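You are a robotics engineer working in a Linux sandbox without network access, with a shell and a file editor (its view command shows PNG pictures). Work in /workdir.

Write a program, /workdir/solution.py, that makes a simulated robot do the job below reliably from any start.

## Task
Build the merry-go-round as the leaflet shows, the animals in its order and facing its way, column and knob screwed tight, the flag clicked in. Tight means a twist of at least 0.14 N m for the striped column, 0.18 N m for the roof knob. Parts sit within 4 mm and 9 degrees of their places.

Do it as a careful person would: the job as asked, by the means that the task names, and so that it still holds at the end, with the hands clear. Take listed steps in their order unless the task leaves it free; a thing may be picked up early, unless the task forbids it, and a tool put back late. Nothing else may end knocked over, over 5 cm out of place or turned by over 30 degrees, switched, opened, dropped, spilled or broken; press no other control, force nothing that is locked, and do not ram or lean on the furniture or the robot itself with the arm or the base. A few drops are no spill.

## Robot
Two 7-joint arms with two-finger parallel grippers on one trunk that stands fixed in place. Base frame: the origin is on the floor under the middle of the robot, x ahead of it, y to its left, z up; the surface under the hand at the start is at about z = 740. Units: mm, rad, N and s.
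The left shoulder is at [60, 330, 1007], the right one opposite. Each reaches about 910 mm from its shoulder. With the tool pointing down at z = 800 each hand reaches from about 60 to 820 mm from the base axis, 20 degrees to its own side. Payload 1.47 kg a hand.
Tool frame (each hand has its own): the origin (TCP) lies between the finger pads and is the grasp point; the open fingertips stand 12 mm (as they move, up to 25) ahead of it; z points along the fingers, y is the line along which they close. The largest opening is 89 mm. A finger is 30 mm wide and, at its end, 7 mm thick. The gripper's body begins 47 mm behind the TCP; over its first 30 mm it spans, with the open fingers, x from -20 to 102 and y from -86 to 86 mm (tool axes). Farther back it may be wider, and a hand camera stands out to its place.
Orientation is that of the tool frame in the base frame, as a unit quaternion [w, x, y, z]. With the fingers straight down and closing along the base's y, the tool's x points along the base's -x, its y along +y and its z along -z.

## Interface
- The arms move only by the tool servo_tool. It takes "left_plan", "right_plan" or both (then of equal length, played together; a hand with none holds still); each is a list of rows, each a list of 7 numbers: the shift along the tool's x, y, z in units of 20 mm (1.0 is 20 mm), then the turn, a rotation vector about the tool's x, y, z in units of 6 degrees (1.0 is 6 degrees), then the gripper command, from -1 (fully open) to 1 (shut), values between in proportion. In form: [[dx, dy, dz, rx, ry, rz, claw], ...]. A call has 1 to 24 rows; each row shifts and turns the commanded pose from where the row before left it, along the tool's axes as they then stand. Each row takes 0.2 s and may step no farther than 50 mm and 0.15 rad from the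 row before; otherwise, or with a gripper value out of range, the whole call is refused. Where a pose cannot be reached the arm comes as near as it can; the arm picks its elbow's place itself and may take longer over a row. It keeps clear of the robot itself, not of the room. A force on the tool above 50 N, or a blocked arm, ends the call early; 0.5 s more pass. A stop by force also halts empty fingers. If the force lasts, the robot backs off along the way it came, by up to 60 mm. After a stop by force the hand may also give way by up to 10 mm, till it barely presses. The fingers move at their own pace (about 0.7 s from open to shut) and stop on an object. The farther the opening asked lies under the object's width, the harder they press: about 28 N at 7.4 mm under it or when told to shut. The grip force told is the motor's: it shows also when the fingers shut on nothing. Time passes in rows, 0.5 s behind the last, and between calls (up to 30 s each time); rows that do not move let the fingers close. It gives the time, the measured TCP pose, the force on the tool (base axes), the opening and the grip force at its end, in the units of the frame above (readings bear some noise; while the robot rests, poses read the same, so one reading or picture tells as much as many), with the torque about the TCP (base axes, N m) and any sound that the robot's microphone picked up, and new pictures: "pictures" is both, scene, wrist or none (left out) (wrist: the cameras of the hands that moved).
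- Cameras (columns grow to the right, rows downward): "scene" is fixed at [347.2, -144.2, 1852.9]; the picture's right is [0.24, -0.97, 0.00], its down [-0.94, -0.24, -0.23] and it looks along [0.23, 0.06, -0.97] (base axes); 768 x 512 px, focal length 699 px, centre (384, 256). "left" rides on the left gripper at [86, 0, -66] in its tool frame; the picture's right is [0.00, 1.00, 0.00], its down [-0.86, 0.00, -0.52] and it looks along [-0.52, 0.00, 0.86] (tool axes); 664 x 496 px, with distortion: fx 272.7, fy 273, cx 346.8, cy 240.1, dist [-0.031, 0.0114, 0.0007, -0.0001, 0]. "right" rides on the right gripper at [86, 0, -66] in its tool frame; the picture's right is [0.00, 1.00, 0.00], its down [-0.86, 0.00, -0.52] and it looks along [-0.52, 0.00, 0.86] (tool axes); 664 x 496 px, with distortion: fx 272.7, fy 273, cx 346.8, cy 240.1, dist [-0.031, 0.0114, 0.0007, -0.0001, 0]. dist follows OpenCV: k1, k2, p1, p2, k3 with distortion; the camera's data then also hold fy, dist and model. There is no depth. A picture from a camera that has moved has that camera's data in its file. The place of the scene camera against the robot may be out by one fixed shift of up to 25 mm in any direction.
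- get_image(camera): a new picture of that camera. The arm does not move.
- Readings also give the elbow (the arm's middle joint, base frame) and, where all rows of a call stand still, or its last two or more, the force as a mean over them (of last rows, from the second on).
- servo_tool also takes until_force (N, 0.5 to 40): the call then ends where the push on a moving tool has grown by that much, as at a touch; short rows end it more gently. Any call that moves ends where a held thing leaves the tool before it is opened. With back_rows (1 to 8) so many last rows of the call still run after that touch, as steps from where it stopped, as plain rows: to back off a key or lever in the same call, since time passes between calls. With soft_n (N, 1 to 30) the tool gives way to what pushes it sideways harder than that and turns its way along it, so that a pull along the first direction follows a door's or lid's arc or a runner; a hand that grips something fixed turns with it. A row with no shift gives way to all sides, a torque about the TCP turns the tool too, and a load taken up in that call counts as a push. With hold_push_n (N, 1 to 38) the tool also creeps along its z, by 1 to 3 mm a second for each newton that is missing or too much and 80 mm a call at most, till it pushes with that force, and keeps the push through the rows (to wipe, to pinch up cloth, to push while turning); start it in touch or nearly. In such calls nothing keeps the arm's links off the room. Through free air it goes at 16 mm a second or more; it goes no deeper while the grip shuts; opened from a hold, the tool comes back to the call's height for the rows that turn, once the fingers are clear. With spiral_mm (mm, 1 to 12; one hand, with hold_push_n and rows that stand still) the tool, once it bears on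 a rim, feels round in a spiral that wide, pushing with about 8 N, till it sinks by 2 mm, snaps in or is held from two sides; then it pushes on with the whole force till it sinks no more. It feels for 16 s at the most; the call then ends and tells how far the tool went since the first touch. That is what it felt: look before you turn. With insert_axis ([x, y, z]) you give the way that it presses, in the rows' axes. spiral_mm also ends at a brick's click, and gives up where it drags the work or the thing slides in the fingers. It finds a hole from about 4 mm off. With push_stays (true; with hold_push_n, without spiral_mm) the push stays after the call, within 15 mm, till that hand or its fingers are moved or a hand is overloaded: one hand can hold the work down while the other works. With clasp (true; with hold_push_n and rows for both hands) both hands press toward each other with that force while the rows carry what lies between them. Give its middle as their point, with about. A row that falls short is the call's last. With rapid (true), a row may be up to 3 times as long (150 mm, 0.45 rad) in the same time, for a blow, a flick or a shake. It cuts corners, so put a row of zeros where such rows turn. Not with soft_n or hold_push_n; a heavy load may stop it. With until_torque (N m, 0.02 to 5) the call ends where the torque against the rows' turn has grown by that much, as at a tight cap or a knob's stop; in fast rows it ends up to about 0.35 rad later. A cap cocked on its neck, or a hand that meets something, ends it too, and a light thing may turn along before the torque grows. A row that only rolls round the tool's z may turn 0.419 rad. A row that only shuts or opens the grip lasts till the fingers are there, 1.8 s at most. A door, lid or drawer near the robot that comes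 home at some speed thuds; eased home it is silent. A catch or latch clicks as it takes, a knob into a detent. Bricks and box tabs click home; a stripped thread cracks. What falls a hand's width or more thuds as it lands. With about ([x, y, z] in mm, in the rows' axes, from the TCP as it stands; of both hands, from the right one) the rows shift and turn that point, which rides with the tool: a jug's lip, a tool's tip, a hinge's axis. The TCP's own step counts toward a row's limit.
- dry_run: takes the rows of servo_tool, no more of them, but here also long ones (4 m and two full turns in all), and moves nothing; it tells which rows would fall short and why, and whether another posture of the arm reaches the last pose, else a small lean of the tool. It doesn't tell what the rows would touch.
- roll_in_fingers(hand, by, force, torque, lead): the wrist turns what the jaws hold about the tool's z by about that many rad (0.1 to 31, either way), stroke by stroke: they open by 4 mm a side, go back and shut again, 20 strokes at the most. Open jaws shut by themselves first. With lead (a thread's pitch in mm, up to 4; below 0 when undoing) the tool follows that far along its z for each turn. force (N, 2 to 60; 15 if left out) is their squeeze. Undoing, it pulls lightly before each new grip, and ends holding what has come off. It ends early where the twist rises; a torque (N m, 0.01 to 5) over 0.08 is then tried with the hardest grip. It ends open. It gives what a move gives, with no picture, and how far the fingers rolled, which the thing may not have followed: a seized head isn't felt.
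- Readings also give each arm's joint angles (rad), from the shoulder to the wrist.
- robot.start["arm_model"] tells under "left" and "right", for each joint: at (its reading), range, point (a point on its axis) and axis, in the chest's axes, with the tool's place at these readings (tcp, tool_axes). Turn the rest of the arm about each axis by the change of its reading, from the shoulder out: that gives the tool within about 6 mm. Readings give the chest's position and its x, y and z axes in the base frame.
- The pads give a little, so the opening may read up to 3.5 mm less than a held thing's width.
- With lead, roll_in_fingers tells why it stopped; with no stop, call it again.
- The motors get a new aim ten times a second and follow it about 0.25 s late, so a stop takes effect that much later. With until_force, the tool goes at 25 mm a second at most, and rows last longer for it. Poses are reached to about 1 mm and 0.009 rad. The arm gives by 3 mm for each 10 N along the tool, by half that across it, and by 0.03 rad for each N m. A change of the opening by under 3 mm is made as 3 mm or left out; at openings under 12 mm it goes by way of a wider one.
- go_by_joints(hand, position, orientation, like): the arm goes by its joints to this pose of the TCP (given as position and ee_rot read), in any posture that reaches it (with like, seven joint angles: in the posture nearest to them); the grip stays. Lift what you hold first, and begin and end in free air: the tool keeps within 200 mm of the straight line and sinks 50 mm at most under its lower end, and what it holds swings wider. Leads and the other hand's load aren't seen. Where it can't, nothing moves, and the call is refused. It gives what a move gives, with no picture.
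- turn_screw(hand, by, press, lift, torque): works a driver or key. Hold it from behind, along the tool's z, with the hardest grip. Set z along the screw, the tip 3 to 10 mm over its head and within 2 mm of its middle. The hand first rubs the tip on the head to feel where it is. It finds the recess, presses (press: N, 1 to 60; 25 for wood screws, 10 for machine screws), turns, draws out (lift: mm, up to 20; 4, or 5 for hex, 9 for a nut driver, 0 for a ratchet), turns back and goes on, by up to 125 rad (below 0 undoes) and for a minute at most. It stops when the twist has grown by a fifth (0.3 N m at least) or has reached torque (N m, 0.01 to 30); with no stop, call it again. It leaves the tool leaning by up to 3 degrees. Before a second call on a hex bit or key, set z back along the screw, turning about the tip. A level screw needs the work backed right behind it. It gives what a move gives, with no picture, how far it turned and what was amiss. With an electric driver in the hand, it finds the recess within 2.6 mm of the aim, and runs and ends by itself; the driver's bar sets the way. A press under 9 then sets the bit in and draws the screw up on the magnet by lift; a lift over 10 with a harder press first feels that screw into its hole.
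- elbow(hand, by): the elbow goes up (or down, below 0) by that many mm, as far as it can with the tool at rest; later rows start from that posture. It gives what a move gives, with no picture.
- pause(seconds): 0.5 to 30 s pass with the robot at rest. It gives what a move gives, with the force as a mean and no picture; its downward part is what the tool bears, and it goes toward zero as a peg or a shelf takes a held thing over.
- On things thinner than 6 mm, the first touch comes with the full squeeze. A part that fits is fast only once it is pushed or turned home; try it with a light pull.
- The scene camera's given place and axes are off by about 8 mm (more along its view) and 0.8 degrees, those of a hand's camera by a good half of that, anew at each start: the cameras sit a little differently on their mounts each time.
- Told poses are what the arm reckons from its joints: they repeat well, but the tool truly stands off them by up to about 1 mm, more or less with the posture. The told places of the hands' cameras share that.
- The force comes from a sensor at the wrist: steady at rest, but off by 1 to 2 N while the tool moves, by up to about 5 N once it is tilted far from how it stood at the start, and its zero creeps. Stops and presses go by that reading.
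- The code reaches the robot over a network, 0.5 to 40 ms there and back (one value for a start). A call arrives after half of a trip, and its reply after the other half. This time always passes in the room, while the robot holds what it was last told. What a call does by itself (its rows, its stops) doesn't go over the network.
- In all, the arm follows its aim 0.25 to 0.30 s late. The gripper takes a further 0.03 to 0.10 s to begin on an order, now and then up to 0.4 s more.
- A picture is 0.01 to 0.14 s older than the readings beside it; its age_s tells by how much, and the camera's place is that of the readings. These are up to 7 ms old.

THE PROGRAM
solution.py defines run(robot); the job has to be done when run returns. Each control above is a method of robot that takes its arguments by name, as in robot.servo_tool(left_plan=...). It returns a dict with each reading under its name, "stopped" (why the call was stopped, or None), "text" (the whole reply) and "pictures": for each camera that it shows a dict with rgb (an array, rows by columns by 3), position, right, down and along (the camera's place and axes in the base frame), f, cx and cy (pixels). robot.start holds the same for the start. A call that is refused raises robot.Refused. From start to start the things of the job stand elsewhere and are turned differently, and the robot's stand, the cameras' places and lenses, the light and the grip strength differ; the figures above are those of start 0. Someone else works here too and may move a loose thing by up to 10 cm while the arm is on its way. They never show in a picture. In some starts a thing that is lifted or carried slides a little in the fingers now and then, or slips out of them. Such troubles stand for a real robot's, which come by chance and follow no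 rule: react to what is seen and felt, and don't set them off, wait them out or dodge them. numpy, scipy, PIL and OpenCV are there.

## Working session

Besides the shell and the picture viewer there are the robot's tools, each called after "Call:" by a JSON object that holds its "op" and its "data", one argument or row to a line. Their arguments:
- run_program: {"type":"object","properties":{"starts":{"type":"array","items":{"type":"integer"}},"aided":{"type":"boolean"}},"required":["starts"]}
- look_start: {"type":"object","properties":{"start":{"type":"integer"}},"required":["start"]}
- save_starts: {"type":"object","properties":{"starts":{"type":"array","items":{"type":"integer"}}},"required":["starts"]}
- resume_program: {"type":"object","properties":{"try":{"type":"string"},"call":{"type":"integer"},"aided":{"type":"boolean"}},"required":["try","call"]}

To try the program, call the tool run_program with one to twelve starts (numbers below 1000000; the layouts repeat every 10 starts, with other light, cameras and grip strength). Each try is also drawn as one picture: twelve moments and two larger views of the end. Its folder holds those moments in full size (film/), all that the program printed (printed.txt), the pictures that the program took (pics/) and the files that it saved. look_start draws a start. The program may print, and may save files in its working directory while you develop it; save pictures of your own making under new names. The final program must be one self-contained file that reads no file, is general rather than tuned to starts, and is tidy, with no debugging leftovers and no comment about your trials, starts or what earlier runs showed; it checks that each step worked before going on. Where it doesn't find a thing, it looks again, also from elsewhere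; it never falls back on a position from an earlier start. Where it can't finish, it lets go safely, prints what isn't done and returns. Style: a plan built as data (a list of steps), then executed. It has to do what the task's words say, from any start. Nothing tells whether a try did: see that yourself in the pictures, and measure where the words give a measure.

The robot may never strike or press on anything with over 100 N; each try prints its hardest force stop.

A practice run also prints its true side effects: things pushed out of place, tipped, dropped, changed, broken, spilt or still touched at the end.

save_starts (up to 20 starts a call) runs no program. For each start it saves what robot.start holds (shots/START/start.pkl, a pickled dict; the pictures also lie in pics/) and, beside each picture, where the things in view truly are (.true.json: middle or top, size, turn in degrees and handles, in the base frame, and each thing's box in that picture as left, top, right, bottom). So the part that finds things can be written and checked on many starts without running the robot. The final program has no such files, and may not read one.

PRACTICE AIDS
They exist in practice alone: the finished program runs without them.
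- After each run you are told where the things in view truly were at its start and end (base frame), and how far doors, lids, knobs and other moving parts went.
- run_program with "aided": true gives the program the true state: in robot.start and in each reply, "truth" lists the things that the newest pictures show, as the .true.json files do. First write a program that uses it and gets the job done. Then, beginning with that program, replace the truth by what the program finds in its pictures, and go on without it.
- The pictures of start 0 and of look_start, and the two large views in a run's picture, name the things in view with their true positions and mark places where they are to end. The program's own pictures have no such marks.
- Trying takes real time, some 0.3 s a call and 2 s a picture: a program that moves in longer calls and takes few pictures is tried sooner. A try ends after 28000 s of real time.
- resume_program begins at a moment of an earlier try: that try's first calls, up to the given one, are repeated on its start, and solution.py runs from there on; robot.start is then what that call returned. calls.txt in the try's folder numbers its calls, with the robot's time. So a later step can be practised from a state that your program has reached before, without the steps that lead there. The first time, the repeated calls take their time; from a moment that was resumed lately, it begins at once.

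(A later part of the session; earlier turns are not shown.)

View /workdir/tmp/a.png

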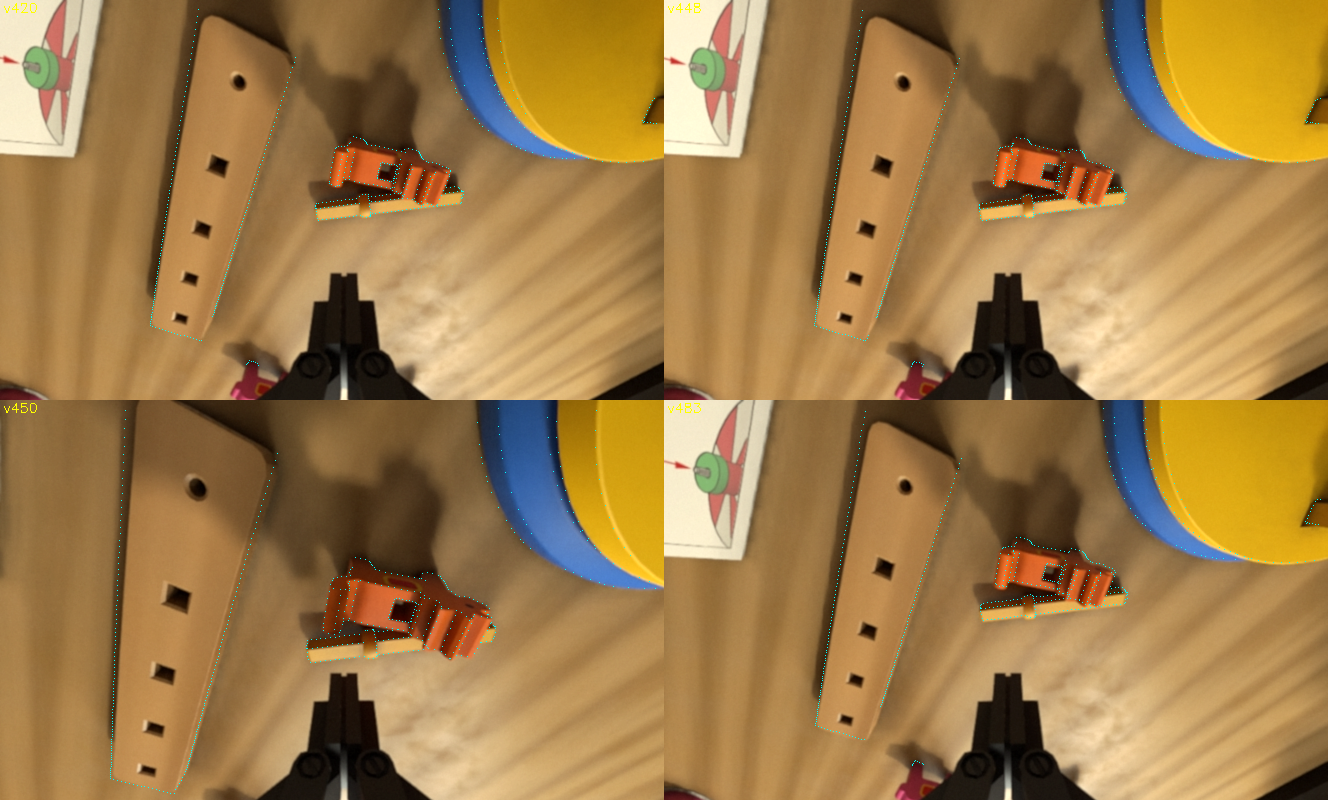

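```bash
cd /workdir && export OMP_NUM_THREADS=1 && cat dev/55_fit.py dev/50_views.py; python3 tmp/w.py 049_start166 401 403 434 578
```

```text
# ---------------------------------------------------------------------------------------------------- fitting

def motion(x):
    return pose(x[:3], rot(x[3:]))


@dataclass
class Guess:
    """A pose, and how far it may be off: in shift along and turn about the axes of a frame."""
    pose: np.ndarray
    frame: np.ndarray
    spread: tuple
    x: np.ndarray = field(default_factory=lambda: np.zeros(6))

    @property
    def best(self):
        return self.frame @ motion(self.x) @ inv(self.frame) @ self.pose

    def slopes(self, points, gradients):
        """How residuals change with x, given their gradients at the points."""
        R = self.frame[:3, :3]
        return np.c_[gradients @ R, np.cross(points - apply(self.frame, self.x[:3]), gradients) @ R]


def on_table(T, tilt=0.002, turn=0.3):
    return Guess(T, pose(T[:3, 3]), (15, 15, 0.4, tilt, tilt, turn))


def residuals(edges, T, softness):
    """How far the part's edges at the pose T lie from their matches, with weights that play down the outliers."""
    points = apply(T, edges.own)
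    off = ((edges.view.project(points) - edges.pixels) * edges.normals).sum(1)
    weights = np.sqrt(edges.weights / (1 + (off / softness) ** 2))
    return points, weights * off, weights[:, None] * np.einsum('ni,nij->nj', edges.normals, edges.view.slopes(points))


def refine(views, part, guess, others, reaches=(3.5, 2.5, 1.5)):
    """The pose near the guess at which the part's edges lie best on those of the pictures."""
    prior = np.diag(1 / np.square(guess.spread))
    for reach in reaches:
        matches = [edges.match(reach) for edges in (Edges(view, part, guess.best, others) for view in views) if edges]
        for softness in (reach, reach / 2, reach / 3):
            normal, pull = prior.copy(), prior @ guess.x
            for edges in matches:
                points, off, gradients = residuals(edges, guess.best, softness)
                J = guess.slopes(points, gradients)
                normal, pull = normal + J.T @ J, pull + J.T @ off
            guess.x = guess.x - np.linalg.solve(normal, pull)
    return guess.best


def best_shift(sets, span, axes=(X, Y), present=False):
    """The shift along two axes, by the span at most, that these sets of edges bear out best; and how well (0 to 1)."""
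    if not sets:
        return 0 * X, 0.0
    count = min(round(span * max(edges.view.scale(edges.points.mean(0)) for edges in sets) / 1.5), 16)
    shifts = np.array(list(itertools.product(np.linspace(-span, span, 2 * count + 1) * (count > 0), repeat=2))) @ axes
    scores = sum(edges.agreement(shifts, present) for edges in sets) / sum(edges.weights.sum() for edges in sets)
    return shifts[scores.argmax()], float(scores.max())


def search(views, part, T, others, span=0.0, axes=(X, Y), present=False):
    """The pose T after the shift that the pictures bear out best, and its score."""
    sets = [edges for edges in (Edges(view, part, T, others, 140) for view in views) if edges.share > 0.2]
    shift, score = best_shift(sets, span, axes, present)
    return shifted(T, shift), score


def advantage(view, part, T, rival, pixels):
    """How much better the picture bears out the pose T than its rival, on the edges that lie so many pixels apart."""
    scores = []
    for own, other in ((T, rival), (rival, T)):
        edges = Edges(view, part, own, (), 900)
        differ = np.abs(((view.project(apply(other, edges.own)) - edges.pixels) * edges.normals).sum(1)) > pixels
        scores.append(edges.fits(np.zeros((1, 3)), True)[differ].sum() / (differ.sum() + 4))
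    return scores[0] - scores[1]


def calibrate(arm, sightings):
    """Finds how the camera sits from sightings (view, part, the pose that it seems to have there) of parts at rest."""
    views, parts = (list(dict.fromkeys(sighting[k] for sighting in sightings)) for k in (0, 1))
    matches = [Edges(view, part, T, ()).match(2) for view, part, T in sightings]
    mount = Guess(np.eye(4), np.eye(4), (8, 8, 8, 0.01, 0.01, 0.01))
    guesses = {part: on_table(pose([*T[:2, 3], TABLE_Z], rot(Z * heading(T[:, 0])))) for _, part, T in sightings}
    guesses.update({view: Guess(np.eye(4), view.tool, (0.3, 0.3, 0.3, 0.001, 0.001, 0.001)) for view in views})
    unknowns = [mount, *guesses.values()]
    columns = {key: np.arange(6) + 6 * (k + 1) for k, key in enumerate(guesses)}
    prior = np.diag(np.concatenate([1 / np.square(guess.spread) for guess in unknowns]))
    for softness in (100, 20, 5, 2, 1, 0.7, 0.5):
        normal, pull = prior.copy(), prior @ np.concatenate([guess.x for guess in unknowns])
        for edges in matches:
            place, jitter = guesses[edges.part], guesses[edges.view]
            points, off, gradients = residuals(edges, jitter.best @ place.best, softness)
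            J = np.c_[-Guess(np.eye(4), edges.view.eye, ()).slopes(points, gradients),
                      place.slopes(points, gradients), jitter.slopes(points, gradients)]
            index = np.r_[np.arange(6), columns[edges.part], columns[edges.view]]
            normal[np.ix_(index, index)] += J.T @ J
            pull[index] += J.T @ off
        for guess, step in zip(unknowns, np.linalg.solve(normal, pull).reshape(-1, 6)):
            guess.x = guess.x - step
        arm.mount = mount.best
    for part in parts:
        part.pose = guesses[part].best


# ---------------------------------------------------------------------------------------------------- pictures

WOOD = np.array([160.0, 120.0, 68.0])      # the table's colour, against which each camera is balanced

COLOURS = {  # ranges of hue (degrees), saturation and value in a balanced picture
    'blue': ((195, 245), (0.22, 2), (25, 500)),
    'teal': ((135, 190), (0.25, 2), (35, 500)),
    'green': ((88, 135), (0.35, 2), (30, 500)),
    'yellow': ((29.5, 58), (0.7, 2), (35, 500)),
    'orange': ((10, 28), (0.68, 2), (35, 500)),
    'red': ((-7, 12), (0.6, 2), (40, 500)),
    'pink': ((-35, 12), (0.42, 2), (40, 500)),
    'purple': ((262, 335), (0.22, 2), (25, 500)),
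    'wood': ((20, 45), (0.4, 0.75), (30, 500)),
    'white': ((-400, 400), (-1, 0.42), (70, 500)),
}


def sample(image, pixels, method=cv2.INTER_LINEAR):
    """The image's values at an array of pixels."""
    shape = (*pixels.shape[:-1], *image.shape[2:])
    if not pixels.size:
        return np.zeros(shape)
    return cv2.remap(image, pixels.astype(np.float32).reshape(len(pixels), -1, 2), None, method).reshape(shape)


class View:
    """A picture of a hand's camera, with the means to project into it. What is worked out from it is large, and so is
    kept only for the pictures that were used last."""

    def __init__(self, arm, picture):
        self.arm, self.tool, self.gap = arm, arm.tool, arm.gap
        axes = Rotation.from_matrix(np.transpose([picture[k] for k in ('right', 'down', 'along')])).as_matrix()
        self.told = pose(picture['position'], axes)
        self.K = np.array([[picture['f'], 0, picture['cx']], [0, picture['fy'], picture['cy']], [0, 0, 1]])
        self.distortion = np.array(picture['dist'], float)
        self.raw = picture['rgb']
        if arm.gain is None:
            arm.gain = (WOOD / self.table_colour()).astype(np.float32)

    @property
    def eye(self):
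        return self.told @ self.arm.mount

    def project(self, points):
        q = apply(inv(self.eye), points)
        x, y = (q[..., k] / np.maximum(q[..., 2], 1.0) for k in (0, 1))
        (k1, k2, p1, p2, k3), r = self.distortion, x * x + y * y
        gain = 1 + r * (k1 + r * (k2 + r * k3))
        bent = np.stack([x * gain + 2 * p1 * x * y + p2 * (r + 2 * x * x),
                         y * gain + 2 * p2 * x * y + p1 * (r + 2 * y * y)], -1)
        return bent * np.diag(self.K)[:2] + self.K[:2, 2]

    def slopes(self, points):
        """How the pixel of each point moves as the point does (2 x 3 each)."""
        return np.stack([self.project(points + 0.05 * e) - self.project(points - 0.05 * e) for e in (X, Y, Z)], -1) * 10

    def at_height(self, pixel, z):
        """Where the ray through a pixel comes down to the height z (None if it does not)."""
        flat = cv2.undistortPoints(np.array([[pixel]], float), self.K, self.distortion)[0, 0]
        ray = self.eye[:3, :3] @ np.r_[flat, 1]
        return self.eye[:3, 3] + ray * (z - self.eye[2, 3]) / ray[2] if ray[2] < -0.1 else None

    def scale(self, point):
        """Pixels per mm at a point."""
        return self.K[0, 0] / max(apply(inv(self.eye), point)[2], 40)

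    def open(self):
        """The pixels that the hand leaves free."""
        mask = np.zeros(self.raw.shape[:2], np.uint8)
        mask[4:-4, 4:-4] = 1
        for box in hand_boxes(self.gap)[:13]:
            hull = cv2.convexHull(self.project(apply(self.tool, box_corners(box))).clip(-3e3, 3e3).astype(np.int32))
            cv2.fillConvexPoly(mask, hull, 0)
        return cv2.erode(mask, np.ones((5, 5), np.uint8))

    def shows(self, points):
        """Which of the points lie in the picture and are not behind the hand."""
        pixels, local = self.project(points), apply(inv(self.tool), points)
        inside = ((pixels > 6) & (pixels < np.array(self.raw.shape[1::-1]) - 7)).all(-1)
        return inside & ((sample(self.open, pixels.clip(-9, 3e3), cv2.INTER_NEAREST) > 0) | (local[..., 0] > 16))

    def table_colour(self):
        points = np.stack(np.meshgrid(np.arange(300, 780, 6), np.arange(-600, 600, 6), TABLE_Z), -1).reshape(-1, 3)
        colours = sample(self.raw, self.project(points[self.shows(points)])) + 1.0
        for _ in range(4):
            chroma = np.log(colours / colours[:, 1:2])
            off = np.linalg.norm(chroma - np.median(chroma, axis=0), axis=1)
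            colours = colours[off <= np.quantile(off, 0.75)]
        return np.median(colours, axis=0)

    @property
    def rgb(self):
        return self.raw.astype(np.float32) * self.arm.gain

    @functools.lru_cache(maxsize=3)
    def hsv(self):
        hue, saturation, value = cv2.split(cv2.cvtColor(cv2.GaussianBlur(self.rgb, (0, 0), 0.6), cv2.COLOR_RGB2HSV))
        return hue, saturation + 0.0009 * (value - 150), value      # the light's glaze makes bright faces paler

    def tint(self, names):
        """For each pixel, how well it matches one of these colours, from 0 to 1."""
        if len(names) > 1:
            return np.max([self.tint((name,)) for name in names], axis=0)
        inside = 0.5
        for channel, (low, high), blur, cyclic in zip(self.hsv(), COLOURS[names[0]], (4, 0.12, 25), (1, 0, 0)):
            off = np.abs(channel - (low + high) / 2)
            off = np.minimum(off, np.abs(360 - off)) if cyclic else off
            inside = np.minimum(inside, ((high - low) / 2 - off) / blur)
        return np.maximum(inside + 0.5, 0)

    @functools.lru_cache(maxsize=5)
    def shade(self):
        return 100 * np.log(self.rgb + 25)

    @functools.lru_cache(maxsize=5)
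    def contrast(self):
        """For each pixel, the tensor (xx, xy, yy) whose quadratic form is the squared contrast along a direction."""
        smooth = cv2.GaussianBlur(self.shade(), (0, 0), 0.8)
        dx, dy = (cv2.Sobel(smooth, -1, *order, scale=1 / 8) for order in ((1, 0), (0, 1)))
        return cv2.merge([cv2.transform(product, np.ones((1, 3))) for product in (dx * dx, dx * dy, dy * dy)])


def hidden(shape, T, eye, points):
    """Which of the points a shape at the pose T hides from the eye."""
    eye, points = apply(inv(T), eye), apply(inv(T), points)
    rays, triangles = points - eye, shape.triangles - eye
    lengths = np.linalg.norm(rays, axis=1)
    miss = np.linalg.norm(np.cross(rays, shape.middle - eye), axis=1) / lengths
    near = np.flatnonzero((miss < shape.radius) & (lengths > norm(shape.middle - eye) - shape.radius))
    result = np.zeros(len(points), bool)
    if len(near):
        a, b, c = triangles[(triangles[:, 0] * shape.normals).sum(1) < 0].transpose(1, 0, 2)
        ab, bc, ca = (rays[near] @ np.cross(*pair).T for pair in ((a, b), (b, c), (c, a)))
        volume = (a * np.cross(b, c)).sum(1)
        share = volume / (ab + bc + ca + 1e-9)
        crossed = (ab * bc > 0) & (bc * ca > 0) & (share > 0) & (share < 1 - 1.0 / lengths[near, None])
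        result[near] = crossed @ -np.sign(volume) > 0
    return result


class Edges:
    """Points along those edges of a part that a view should show if the part has the pose T."""

    def __init__(self, view, part, T, others, most=260):
        self.view, self.part, shape, eye = view, part, part.shape, view.eye[:3, 3]
        toward = unit(apply(inv(T), eye) - shape.points)
        f1, f2 = (toward * shape.normals1).sum(1), (toward * shape.normals2).sum(1)
        outer = (f1 * f2 < 0) & ~shape.rim & (~shape.sharp | (np.maximum(f1, f2) > 0.1))
        index = np.flatnonzero(outer | (shape.sharp & ~shape.rim & (np.minimum(f1, f2) > 0.25)))
        stride = math.ceil(0.7 / view.scale(apply(T, shape.middle)))
        self.stride = max(math.ceil(len(index) / most), stride)
        index = np.r_[index[::self.stride], np.flatnonzero(shape.rim & (f1 > 0.2))[::stride]]
        index = index[~hidden(shape, T, eye, apply(T, shape.points[index]))]
        total, points = len(index), apply(T, shape.points[index])
        seen = view.shows(points) if total else np.zeros(0, bool)
        for other in others:
            if other is not part and other.pose is not None and seen.any():
                seen[seen] = ~hidden(other.shape, other.pose, eye, points[seen])
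        index, self.points = index[seen], points[seen]
        self.share, self.own, self.outer = len(index) / max(total, 1), shape.points[index], outer[index]
        self.pixels, self.slopes = view.project(self.points), view.slopes(self.points)
        along, out = (np.einsum('nij,nj->ni', self.slopes, v[index] @ T[:3, :3].T)
                      for v in (shape.tangents, shape.normals1 + shape.normals2))
        across = unit(along)[:, ::-1] * (1, -1)
        self.normals = across * np.where((across * out).sum(1) < 0, -1, 1)[:, None]
        self.plain = part.plain[index, None]
        self.weights = np.where(self.outer, 1.0, np.where(shape.rim[index], 0.6, 0.3))

    def __len__(self):
        return len(self.points)

    def tints(self, pixels):
        """How much the picture has of the part's colours just inside and just outside these places of the edges."""
        step = 1.7 * self.normals[:, None]
        tint = self.view.tint(self.part.kind.colours)
        return (np.where(self.plain, 1, sample(tint, pixels - step)),
                np.where(self.plain, 0.5, sample(tint, pixels + step)))

    def fits(self, shifts, present):
        """How well the picture bears out each point (0 to 1) after each of these shifts of the part.

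        If the part is known to be present, its colours count less: they are not to be relied on in shade or glare.
        """
        pixels = self.pixels[:, None] + np.einsum('nij,sj->nsi', self.slopes, shifts)
        (nx, ny), (inside, outside) = self.normals.T, self.tints(pixels)
        squared = np.einsum('nsk,nk->ns', sample(self.view.contrast(), pixels), np.c_[nx * nx, 2 * nx * ny, ny * ny])
        edge, either = np.abs(squared) / (np.abs(squared) + 30), np.maximum(inside, outside)
        outer = self.outer[:, None]
        fits = np.where(outer, inside * (0.7 * edge + 0.3 * (1 - outside)), either * (0.5 + 0.5 * edge))
        return 0.3 * fits + 0.7 * edge * (0.6 + 0.4 * np.where(outer, inside, either)) if present else fits

    def agreement(self, shifts, present):
        weights = np.maximum(self.weights, 0.7 * present)
        return weights @ self.fits(shifts, present) * self.weights.sum() / weights.sum()

    def match(self, reach):
        """Moves each pixel across its edge onto the picture's edge, and weighs it by how clear that is."""
        steps = np.arange(-reach - 1.5, reach + 1.6, 0.5)
        pixels = self.pixels[:, None] + steps[:, None] * self.normals[:, None]
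        along = self.normals[:, None, ::-1] * (1, -1)
        shade = sum(sample(self.view.shade(), pixels + k * along, cv2.INTER_CUBIC) for k in (-1, 0, 1)) / 3
        rgb = np.exp(shade / 100)
        rise = np.linalg.norm(rgb[:, 4:] - rgb[:, :-4], axis=2)
        before, here, after, steps = rise[:, :-2], rise[:, 1:-1], rise[:, 2:], steps[3:-3]
        inside, outside = self.tints(pixels[:, 3:-3])
        likely = 0.2 + np.where(self.outer[:, None], inside * (1.3 - outside), 0.5)
        merit = ((here >= before) & (here > after)) * here / (here + 25) * likely * np.exp(-(steps / reach) ** 2)
        best = np.arange(len(self)), merit.argmax(1)
        fine = 0.25 * (before[best] - after[best]) / np.minimum(before[best] - 2 * here[best] + after[best], -1e-6)
        self.pixels = self.pixels + (steps[best[1]] + fine.clip(-0.5, 0.5))[:, None] * self.normals
        self.weights = (merit[best] > 0) * np.clip((here[best] - 6) / 20, 0, 1) * np.minimum(likely[best] / 0.7, 1)
        return self
```

View /workdir/tmp/a.png

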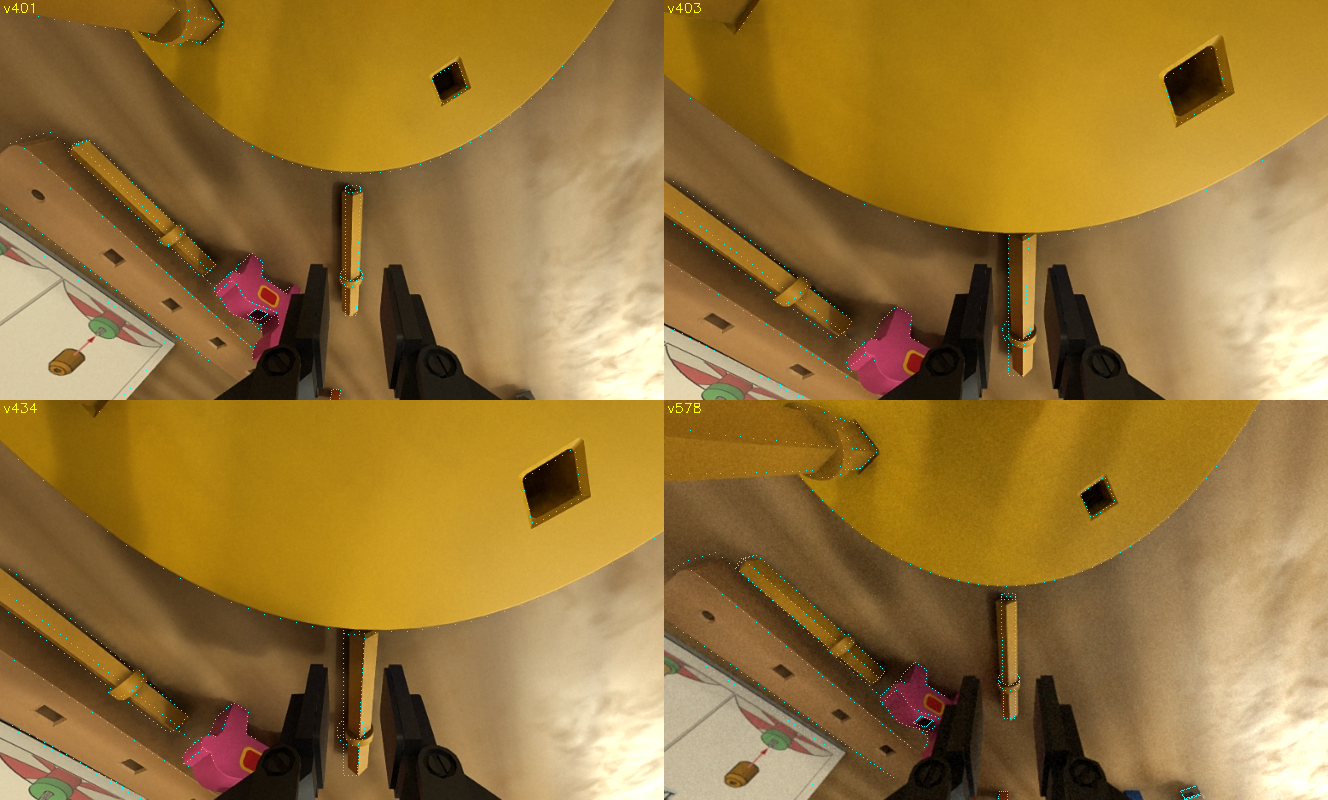

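```bash
cd /workdir && cat dev/60_find.py dev/45_parts.py
```

```text
# ---------------------------------------------------------------------------------------------------- finding

SEEN = 0.5                  # the score from which a part counts as seen where it is expected ...
FOUND = 0.62                # ... and where it is not
PLAIN = 0.82                # the score from which there is no better pose to look for
TABLE_AREA = np.array([(230, -760), (960, 690)])
GAPS = {'roof': 22, 'column': 7, 'flag': 10}        # half of how far apart the patches of one part may lie


def silhouette(view, parts):
    """The pixels that these parts cover."""
    mask = np.zeros_like(view.open)
    for part in parts:
        for triangle in view.project(apply(part.pose, part.shape.triangles)).clip(-3e3, 3e3):
            cv2.fillConvexPoly(mask, triangle.round().astype(np.int32), 1)
    return cv2.dilate(mask, np.ones((5, 5), np.uint8)) > 0


def patches(view, part, neighbours=()):
    """The middle and the length, in pixels, of each patch of the part's colour that lies outside its neighbours."""
    mask = ((view.tint(part.kind.colours[:1]) > 0.5) * view.open * ~silhouette(view, neighbours)).astype(np.uint8)
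    size = 2 * round(view.scale(np.r_[view.eye[:2, 3], TABLE_Z]) * GAPS.get(part.name, 1)) + 1
    mask = cv2.morphologyEx(mask, cv2.MORPH_OPEN, np.ones((3, 3), np.uint8)) if neighbours else mask
    mask = cv2.morphologyEx(mask, cv2.MORPH_CLOSE, cv2.getStructuringElement(cv2.MORPH_ELLIPSE, (size, size)))
    contours = cv2.findContours(mask, cv2.RETR_EXTERNAL, cv2.CHAIN_APPROX_NONE)[0]
    return [(pixel, max(sides)) for pixel, sides, _ in (cv2.minAreaRect(c) for c in contours if len(c) >= 14)]


def spots(view, part, height, others):
    """Where at that height the middle of the part may be, judged by the patches of its colour."""
    found, eye, colour = [], view.eye[:3, 3], part.kind.colours[0]
    others = [other for other in others if other is not part and other.pose is not None]
    alike = tuple(other for other in others if colour in other.kind.colours or other.name == 'holder')
    beside_alike = [] if part.lost_at is None else patches(view, part, alike)
    for pixel, length in dict.fromkeys(patches(view, part) + beside_alike):
        point, behind = view.at_height(pixel, height), view.at_height(pixel, TABLE_Z)
        if point is None or (point[:2] < TABLE_AREA[0]).any() or (point[:2] > TABLE_AREA[1]).any():
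            continue
        if not 0.6 * part.extents[1] < length / view.scale(point) < 1.45 * part.extents[2] + 8:
            continue
        in_line = [other for other in others if hidden(other.shape, other.pose, eye, [behind])[0]]
        if not (in_line and colour in max(in_line, key=lambda other: other.middle[2]).kind.colours
                or any(hidden(other.shape, other.pose, eye, [point])[0] for other in in_line)
                or any(norm(other.middle - point) < 22 and other.name != 'holder' for other in others)):
            found.append(point)
    return found


def perches(views, part, others):
    """Points, at any height, where two pictures both show a patch that may be the part; the likeliest first."""
    pairs = [(norm(a - b), (a + b) / 2) for height in TABLE_Z + np.arange(5, 170, 4)
             for one, other in itertools.combinations([spots(view, part, height, others) for view in views], 2)
             for a in one for b in other]
    places = []
    for miss, point in sorted(pairs, key=lambda pair: pair[0]):
        if miss < 6 + 0.1 * part.shape.radius and all(norm((point - place)[:2]) > 25 for place in places):
            places.append(point)
    return places


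def nearest_views(views, point, count):
    views = [view for view in views if view.shows(point[None])[0]]
    return sorted(views, key=lambda view: norm(view.eye[:3, 3] - point))[:count]


def settle(views, part, T, others, span, present=False):
    """The best pose on the table near T, and its score."""
    T = search(views, part, T, others, span, present=present)[0]
    racked = part.kind.lift and T[2, 2] > 0.98
    T = refine(views, part, on_table(T, 0.015, 0.02) if racked else on_table(T), others)
    return search(views, part, T, others, present=present)


def evidence(sets, score):
    """The score as weighed by the length of the edges in sight, so that no pose wins by hiding its misfits."""
    return (score - 0.25) * sum(edges.stride * edges.weights.sum() for edges in sets) ** 0.7


def ranked(views, part, others, results):
    """Poses with their scores, those with the most evidence first."""
    return sorted(results, key=lambda result: -evidence([Edges(view, part, result[0], others, 140) for view in views],
                                                        result[1]))


def locate(views, part, T, others, span, present=False):
    """Like settle, whichever way the part is turned."""
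    def best(T, yaws, span):
        tries = [search(views[:2], part, part.moved(T, apply(T, part.heart), yaw), (), span, present=present)
                 for yaw in yaws]
        return [T for T, score in sorted(tries, key=lambda result: -result[1]) if score > 0.5 * SEEN]

    yaws = part.yaws(T)
    rough = best(T, yaws, span)[:3]
    if len(yaws) > 1:
        rough = [(best(T, yaws[1] * np.linspace(-0.4, 0.4, 5), 3) or [T])[0] for T in rough]
    return ranked(views, part, others, [settle(views, part, T, others, 3, present) for T in rough] or [(T, 0.0)])[0]


def polish(views, part, T, others, present=False):
    """The best pose near T, free to lean and to rise; and its score."""
    for angle in (0.2, 0.1, 0.05):
        T = search(views, part, T, (), 6, (Z, X), present)[0]
        for axis in (Z, X, Y):
            tries = [turned(T, axis * angle * sign, apply(T, part.heart)) for sign in (0, 1, -1)]
            T = max((search(views, part, T, (), 3, present=present) for T in tries), key=lambda result: result[1])[0]
    T = refine(views, part, Guess(T, pose(apply(T, part.heart)), (9, 9, 9, 0.2, 0.2, 0.2)), others, (5, 3.5, 2.5, 1.5))
    if part.kind.period == ROUND or part.name == 'pole' and abs(T[2, 2]) < 0.9:
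        T = T @ pose(0 * X, rot(Z * heading(T[2, :3])))
    return search(views, part, T, others, present=present)


def make_out(views, part, place, others):
    """The best pose, leaning any way, with the part's middle near the place; and its score."""
    leans = sorted(map(part.resting, part.ups()), key=lambda T: apply(T, part.heart)[2])
    leans = leans[:3] + [T for T in leans[3:] if apply(T, part.heart)[2] < place[2] + 15]
    rough = [search(views[:2], part, part.moved(shifted(T, place - apply(T, part.heart)), place, yaw), (),
                    6 + 0.1 * part.shape.radius) for T in leans for yaw in part.yaws(T)]
    rough.sort(key=lambda result: -result[1])
    return ranked(views, part, others, [polish(views, part, T, others) for T, _ in rough[:8]])[0]


def propped(part, T, others):
    """Whether the part, at the pose T, either lies on the table or touches something else."""
    cloud = apply(T, part.shape.cloud)
    feet, tree = cloud[cloud[:, 2] < TABLE_Z + 3, :2], cKDTree(cloud)
    return len(feet) > 0 and np.ptp(feet, axis=0).max() > 30 or any(
        tree.query(apply(other.pose, other.shape.cloud), distance_upper_bound=9)[0].min() < 9
        for other in others if other is not part and other.pose is not None)


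def printed(point, others):
    """Whether the point is on or behind the leaflet's face, so that what shows there is one of its drawings."""
    places = [apply(inv(other.pose), point) for other in others if other.name == 'leaflet' and other.pose is not None]
    return any(x > z * math.tan(LEAN) - 5 and abs(y) < SHEET[0] / 2 for x, y, z in places)


def on_platform(views, pole, platform, others):
    """Poses, with their scores, at which a pole may lie on the platform; against that, only its edges show."""
    views = [view for view in nearest_views(views, platform.middle, 3) if view.scale(platform.middle) > 0.7]
    stance = shifted(pole.resting(pole.kind.falls[0]), Z * (platform.middle[2] - TABLE_Z))
    results = [locate(views, pole, pole.moved(stance, platform.middle + (x, y, 0)), others, 13, True)
               for x, y in itertools.product(range(-84, 85, 24), repeat=2) if 25 < math.hypot(x, y) < 95]
    return [(T, score) for T, score in results if sum(Edges(view, pole, T, others).share > 0.5 for view in views) > 1]


def find(views, part, stances, others, count=1, present=False):
    """Poses (the best first) at which the pictures show such a part, anywhere on the table in one of the stances.

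    A part that was lost may also lie on something, or lean against it.
    """
    results = []
    for stance in stances:
        places = []
        for view in views:
            for point in spots(view, part, apply(stance, part.heart)[2], others):
                if all(norm(point - place) > 14 for place in places):
                    places.append(point)
        results += [locate(nearest_views(views, place, 3), part, part.moved(stance, place), others,
                           6 + 0.14 * part.shape.radius, present) for place in places]

    def plain(T, score):
        return score > PLAIN and max(Edges(view, part, T, others).share for view in views) > 0.8

    if part.lost_at is not None and not any(plain(*result) for result in results):
        odd = [make_out(nearest_views(views, place, 3), part, place, others)
               for place in perches(views, part, others)[:3]]
        for other in others:
            odd += on_platform(views, part, other, others) if (part.name, other.name) == ('pole', 'platform') else []
        results += [(T, score - (0.05 if propped(part, T, others) else 0.18)) for T, score in odd]
    results = [(T, score) for T, score in results if not printed(apply(T, part.heart), others)]
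    chosen, results = [], sorted(results, key=lambda result: -result[1])
    for T, score in results if part.lost_at is None else ranked(views, part, others, results):
        if score > (SEEN if present else FOUND) and all(norm(apply(T, part.heart) - apply(other, part.heart)) > 25
                                                        for other in chosen):
            chosen.append(T)
    return chosen[:count]


def sight(views, part):
    """Where each picture, taken by itself, shows a big part; the poses have the camera's error in them."""
    rest, found = part.resting(Z), []
    for view in views:
        for point in spots(view, part, apply(rest, part.heart)[2], ()):
            tries = [search([view], part, part.moved(rest, point, yaw), (), 25) for yaw in part.yaws(rest)]
            T = max(tries, key=lambda result: result[1])[0]
            T = refine([view], part, Guess(T, pose(T[:3, 3]), (15, 15, 15, 0.01, 0.01, 0.3)), (), (5, 3.5, 2.5, 1.5))
            if Edges(view, part, T, ()).share > 0.7 and search([view], part, T, ())[1] > SEEN:
                found.append((view, part, T))
    middle = np.median([T[:2, 3] for _, _, T in found] or [(0, 0)], axis=0)
    return [(view, part, T) for view, _, T in found if norm(T[:2, 3] - middle) < 25]


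def find_leaflet(views, leaflet):
    """The pose at which the leaflet, standing behind the parts, covers most of the white and least of the rest."""
    sheet = leaflet.shape.cloud[:45 * 32].reshape(45, 32, 3)[::4, ::4].reshape(-1, 3)
    best, steps = np.array([800.0, 0.0, 0.0]), np.array([30.0, 40.0, 0.1])
    for counts in ((5, 10, 5), (3, 3, 3), (3, 3, 3)):
        grid = best + steps * np.array(list(itertools.product(*(range(-k, k + 1) for k in counts))))
        points = np.array([apply(pose((x, y, TABLE_Z), rot(Z * yaw)), sheet) for x, y, yaw in grid])
        scores = 0
        for view in views:
            white, pixels = cv2.blur(view.tint(('white',)), (9, 9)), view.project(points)
            scores = scores + (view.shows(points) * (sample(white, pixels.clip(-9, 3e3)) - 0.4)).sum(1)
        best, steps = grid[np.argmax(scores)], steps / 3
    return settle(views, leaflet, pose((*best[:2], TABLE_Z), rot(Z * best[2])), (), 24)


def find_holder(views, holder, poles, others):
    """The holder has one more place than there are poles, at either end of their row."""
    feet = np.array([pole.pose[:3, 3] for pole in poles])
    along = np.linalg.svd(feet - feet.mean(0))[2][0]
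    tries = [holder.moved(holder.resting(Z), feet.mean(0) + side * along * POLE_PITCH / 2, heading(along))
             for side in (1, -1)]
    near = nearest_views(views, feet.mean(0), 4)
    return max((search(near, holder, T, others, 2) for T in tries), key=lambda result: result[1])


# ---------------------------------------------------------------------------------------------------- parts

ROUND, SQUARE, ONE_WAY = 0.0, math.pi / 2, 2 * math.pi


@dataclass(eq=False)
class Grip:
    """A way to take a part, in the part's own frame."""
    name: tuple
    tool: np.ndarray            # the hand's pose once the fingers have shut
    pick: np.ndarray            # its pose before: shutting may swivel the part square to the pads
    point: np.ndarray           # the middle between the pads
    width: float
    opening: float
    spare: float                # how much higher the part may be taken
    cost: float
    final: bool                 # good for fitting the part, not only for moving it

    def over_table(self, T):
        """This grip on a part at the pose T, raised till the fingers clear the table; None if too little is left."""
        short = max(0.0, *(TABLE_Z + 1.4 - lowest(T @ self.pick, gap).min() for gap in (self.width, self.opening)))
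        if short > self.spare:
            return None
        tool, pick = (shifted(hand, T[2, :3] * short) for hand in (self.tool, self.pick))
        return replace(self, tool=tool, pick=pick, cost=self.cost + short / max(self.spare, 1))


def grips(point, width, bite, turns, tilts, best=0, spare=0, skews=((0, 0),), corner=False, final=range(-180, 180)):
    """Grips across a point that lies `bite` behind the fingertips, or at their lower corner; angles are in degrees.

    The camera's side is turned about the part's z by each of the turns, and the hand is tilted that way by each of the
    tilts.  Skews (yaw, roll) are what the hand may be out of square by as it shuts.
    """
    found, point = [], np.array(point, float)
    for turn, tilt, (yaw, roll) in itertools.product(turns, tilts, skews):
        R = hand_rotation(rad(turn), rad(tilt), rad(turn))
        aside, lean = (-11 * np.sign(tilt), rad(abs(tilt))) if corner else (0, 0)
        tool = pose(point - R @ (aside, 0, fingertip(width) - (bite - 4.5 * math.sin(lean)) / math.cos(lean)), R)
        pick = turned(tool, Z * rad(yaw) + level(rad(turn)) * rad(roll), point)
        skew = abs(yaw) + abs(roll)
        found.append(Grip((width, turn, tilt, yaw, roll), tool, pick, point, width, width + 14 + 0.6 * skew, spare,
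                          min(((tilt - best) / 25) ** 2, 3) + skew / 15, tilt in final))
    return found


@dataclass
class Kind:
    colours: tuple              # the first one marks it out
    period: float               # the turn about its z after which it looks the same
    rests: list                 # its own directions that point up as it is laid out ...
    falls: list = ()            # ... and those that may after a fall
    grips: list = ()
    lift: float = 0.0           # how high it stands over the table as it is laid out
    core: float = 0.0           # the radius of its shaft, which is not of its colours


ALL_ROUND, FOUR_SIDES = range(0, 360, 20), range(0, 360, 90)
UPSIDE_DOWN = unit((1e-3, 0, -1))


def edge_stances(outline):
    """The directions that point up when a flat figure stands on its edge in any other way than on its feet."""
    moments, hull = cv2.moments(np.float32(outline)), cv2.convexHull(np.float32(outline))[:, 0]
    centre = np.array([moments['m10'], moments['m01']]) / moments['m00']
    feet = [a + unit(b - a) * ((centre - a) @ unit(b - a)) for a, b in zip(hull, np.roll(hull, 1, 0))
            if 4 < (centre - a) @ unit(b - a) < norm(b - a) - 4]
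    return [unit((x, 0, z)) for x, z in centre - feet if abs(x) > 1]


def animal_kind(name, colour, waist):
    """An animal is fitted with the fingers on its flanks, and turned over with them on its two ends, at its waist."""
    skews = list(itertools.product((0, 22, -22), (0, 14, -14)))
    body = [x for x, z in OUTLINES[name] if abs(z - waist) < 15]
    middle, length = (min(body) + max(body)) / 2, round(np.ptp(body))
    endwise = (grips((middle, 0, waist - 8.5), length, 0, (90, 270), (57,), spare=0.6, final=())
               + grips((middle, 0, waist), length, 6, (90, 270), (90, -90), final=())
               + grips((middle, 0, waist), length, 1, (90, 270), (-123, 147), spare=5, final=()))
    return Kind((colour,), ONE_WAY, [Z], [Y, -Y, *edge_stances(OUTLINES[name])],
                grips((0, 0, 30), 20, 7, (0, 180), (-25, 0, 18, 36), 36, 3, skews)
                + grips((0, 0, 30), 20, 7, (0, 180), (-50, 50, -90, 90, -125, 125), 50, 3, final=())
                + [replace(grip, opening=FULL_GAP) for grip in endwise])


def upright_grips(height, width, bite, tilts=(0, 12, 24, -14), **options):
    return grips((0, 0, height), width, bite, ALL_ROUND, tilts, spare=1, corner=True, **options)


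def rim_grips():
    """Grips over and under the roof's rim, to turn it over. The hand comes in steeply; the roof tips as it shuts."""
    point, found = np.array([85.0, 0.0, 6.0]), []
    for facing in (90, 270):
        tool = backed(pose(point, hand_rotation(rad(facing), rad(98), math.pi)), fingertip(12) - 11)
        found.append(Grip(('rim', facing), tool, turned(tool, Y * rad(24), point), point, 12, 38, 3, 0, False))
    return found


KINDS = {
    'base': Kind(('blue',), ROUND, [Z], core=9.5),
    'bearing ring': Kind(('white',), ROUND, [Z], [], upright_grips(5, 48, 3.2)),
    'platform': Kind(('yellow',), SQUARE, [Z], [], upright_grips(26, 42, 7.5)),
    'column': Kind(('teal', 'white', 'green'), ROUND, [X], [Z],
                   grips((0, 0, 60), 32, 8, range(0, 360, 10), (60, 75, 90, 105, 120, -60, -90, -120), 84, 5),
                   core=4.2),
    'pole': Kind(('yellow',), SQUARE, [Z], [unit((1, 0, -0.05))],
                 grips((0, 0, 99), 10, 12, FOUR_SIDES, (-25, -12, 0, 12, 25, 40, 55, 70, 90), -5)
                 + grips((0, 0, 96), 10, 3, FOUR_SIDES, (60, 75, 91), spare=7.5), lift=8),
    'pony': animal_kind('pony', 'white', 24),
    'elephant': animal_kind('elephant', 'blue', 37),
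    'rabbit': animal_kind('rabbit', 'pink', 32),
    'lion': animal_kind('lion', 'orange', 41),
    'roof': Kind(('red', 'white'), ROUND, [Z], [unit((0.37, 0, 1)), UPSIDE_DOWN],
                 upright_grips(41, 36, 7) + rim_grips()),
    'crown ring': Kind(('green',), ROUND, [Z], [], upright_grips(5, 42, 3.2)),
    'knob': Kind(('yellow',), ROUND, [Z], [X, UPSIDE_DOWN, unit((5.1, 0, -3.9))],
                 upright_grips(12, 29, 8, (0, 15, 30, -15), final=(0,))
                 + grips((0, 0, 17.5), 29, 4, (180,), (57,), final=())
                 + grips((0, 0, 10.5), 29, 0, (0,), (-33,), final=())
                 + grips((0, 0, 10), 29, 6, (0, 180), (90, -90), final=())
                 + grips((0, 0, 9), 29, 2, (180,), (147,), spare=2, final=())
                 + grips((0, 0, 9), 29, 2, (0,), (-123,), spare=2, final=())),
    'flag': Kind(('purple',), ONE_WAY, [unit((-0.21, 1, 0)), unit((-0.21, -1, 0))], [],
                 grips((0, 0, 27), 16, 5, (66, 78, 90, 270, 282, 294), (78, 90, 102), 90, 3)
                 + grips((0, 0, 27), 16, 5, (90, 102, 114, 246, 258, 270), (-78, -90, -102), -90, 3, final=()),
                 core=3.2),
    'holder': Kind(('wood',), math.pi, [Z]),
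    'leaflet': Kind(('white',), ONE_WAY, [Z]),
}


class Part:
    """A thing on the table: what it is, and where it was last seen."""

    def __init__(self, name, shape=None):
        self.name, self.shape, self.kind = name, shape or SHAPES[name], KINDS[name]
        self.plain = np.hypot(*self.shape.points[:, :2].T) < self.kind.core
        coloured = self.shape.points[~self.plain]
        self.heart, self.extents = (coloured.min(0) + coloured.max(0)) / 2, np.sort(np.ptp(coloured, axis=0))
        self.broad = self.shape.radius > 90     # in a hand, it blocks the view of that hand's camera
        self.pose = None
        self.lost_at = None     # the spot of the table over which it was lost; till it is examined, it may lie any way
        self.source = None      # the site that it was last taken from, as long as it could be put back there
        self.built = False      # it is in its place in the toy
        self.slot = None        # for a pole or an animal, the platform's hole that it took; they count anticlockwise
        self.turns = 0.0        # how often it has been turned on its thread

    @property
    def middle(self):
        return apply(self.pose, self.heart)

    @property
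    def racked(self):
        return self.kind.lift > 0 and self.pose[2, 2] > 0.98

    @property
    def handy(self):
        """The stance in which it is best set down."""
        ups = self.kind.falls if self.kind.lift else self.kind.rests
        return self.resting(max(ups, key=lambda up: self.pose[2, :3] @ up))

    @property
    def stances(self):
        return [self.resting(up) for up in (*self.kind.rests, *(() if self.lost_at is None else self.kind.falls))]

    def strayed(self, T):
        """Whether it is farther from the pose T than a second measuring would account for."""
        return norm(self.middle - apply(T, self.heart)) > 15 or apart(T, self.pose)[1] > 0.3

    def lose(self):
        if self.pose is not None:
            self.lost_at = np.r_[self.middle[:2], TABLE_Z]
        self.pose, self.built, self.slot, self.turns = None, False, None, 0.0

    def resting(self, up):
        """A pose in which it rests on the table with its own direction `up` pointing up."""
        R = rot(turn_between(up, Z))
        return pose((0, 0, TABLE_Z - (self.shape.corners @ R[2]).min() + (self.kind.lift if up[2] > 0.99 else 0)), R)

    def ups(self):
        """Directions of its own, spread over all that make a difference to how it looks when they point up."""
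        if self.kind.period == ONE_WAY:
            return [level(2.4 * k) * math.sqrt(1 - z * z) + Z * z for k, z in enumerate(np.linspace(-0.98, 0.98, 50))]
        return [level(roll) * math.sin(angle) + Z * math.cos(angle)
                for roll in {0, self.kind.period / 2} for angle in np.linspace(0.01, 3.13, 13)]

    def moved(self, T, point, yaw=0.0):
        """The pose T, turned about the vertical and slid along the table till the part's middle is over the point."""
        heart = apply(T, self.heart)
        return shifted(turned(T, Z * yaw, heart), np.r_[point[:2] - heart[:2], 0])

    def yaws(self, T):
        """The turns about the vertical by which it would look different from what it does at the pose T."""
        period = self.kind.period if abs(T[2, 2]) > 0.98 else ONE_WAY
        count = {ROUND: 1, SQUARE: 13}.get(period, 24)
        return wrap(np.arange(count) * period / count, period or 1)

    def handles(self):
        """The direction in which it is longest, and points along that by which to shift it, each with its cost."""
        cloud = apply(self.pose, self.shape.cloud)
        along = np.linalg.svd(cloud - cloud.mean(0), full_matrices=False)[2][0]
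        return along, [(cloud.mean(0) + along * share * self.extents[2], 2 * abs(share)) for share in (0, 0.27, -0.27)]

    def clutches(self):
        """Rough grips on it, whichever way it lies; they are good enough to carry it to a better place."""
        found, cloud, (along, handles) = [], apply(self.pose, self.shape.cloud), self.handles()
        for (spot, cost), turn, tilt in itertools.product(handles, range(0, 360, 18), (0, 25, 42, 55, -25)):
            facing = heading(along) + rad(turn)
            R = hand_rotation(facing, rad(tilt), facing)
            bottom = cloud[np.abs((cloud - spot) @ level(facing)) < 22, 2].min() + 2
            for height in sorted({bottom, max(bottom, spot[2] - 6)}):
                tips = pose(np.r_[spot[:2], height + 15.5 * abs(R[2, 0])] + 8 * np.sign(tilt) * level(facing), R)
                x, y, z = apply(inv(tips), cloud).T
                sure, swept = y[(np.abs(x) < 12) & (z < -2)], y[(np.abs(x) < 19) & (z < 3)]
                if len(sure) > 10 and 8 < np.ptp(sure) < FULL_GAP:
                    middle, width = (sure.min() + sure.max()) / 2, round(np.ptp(sure))
                    opening, tips = 2 * np.abs(swept - middle).max() + 13, inv(self.pose) @ tips @ pose(Y * middle)
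                    tool, slack = backed(tips, fingertip(width)), opening - 13 - width
                    found.append(Grip(('clutch', turn % 180), tool, tool, tips[:3, 3], width, opening, 3,
                                      cost + (tilt / 35) ** 2 + width / 15 + slack / 8 + (height > bottom), False))
        return [grip for grip in found if grip.opening < FULL_GAP]

    def presses(self, space):
        """Poses of the shut fingertips just over it, leaning any way; pressed down, they can drag it along."""
        found, cloud = [], apply(self.pose, self.shape.cloud)
        leans = [(0, 0), (25, 0), (25, 180), (45, 0), (62, 0), (20, 90), (20, -90), (38, 90), (38, -90),
                 (45, 45), (45, -45)]
        for (spot, cost), facing, (tilt, side) in itertools.product(self.handles()[1], range(0, 360, 30), leans):
            top = (cloud[:, 2] - 5 * np.maximum(np.linalg.norm((cloud - spot)[:, :2], axis=1) - 8, 0)).max()
            R = hand_rotation(rad(facing), rad(tilt), rad(facing + side))
            tip = np.r_[np.sign(R[2, :2].round(3)) * (-14, -6), fingertip(0)]
            touch = pose(np.r_[spot[:2], top] - R @ tip, R)
            T, room = inv(self.pose) @ shifted(touch, Z * 7), space.hand_room(touch, 0)
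            if room > 7:
                found.append(Grip(('press',), T, T, self.heart, 0, 0, 0, cost + 1.5 + 16 / room + tilt / 60, False))
        return found
```

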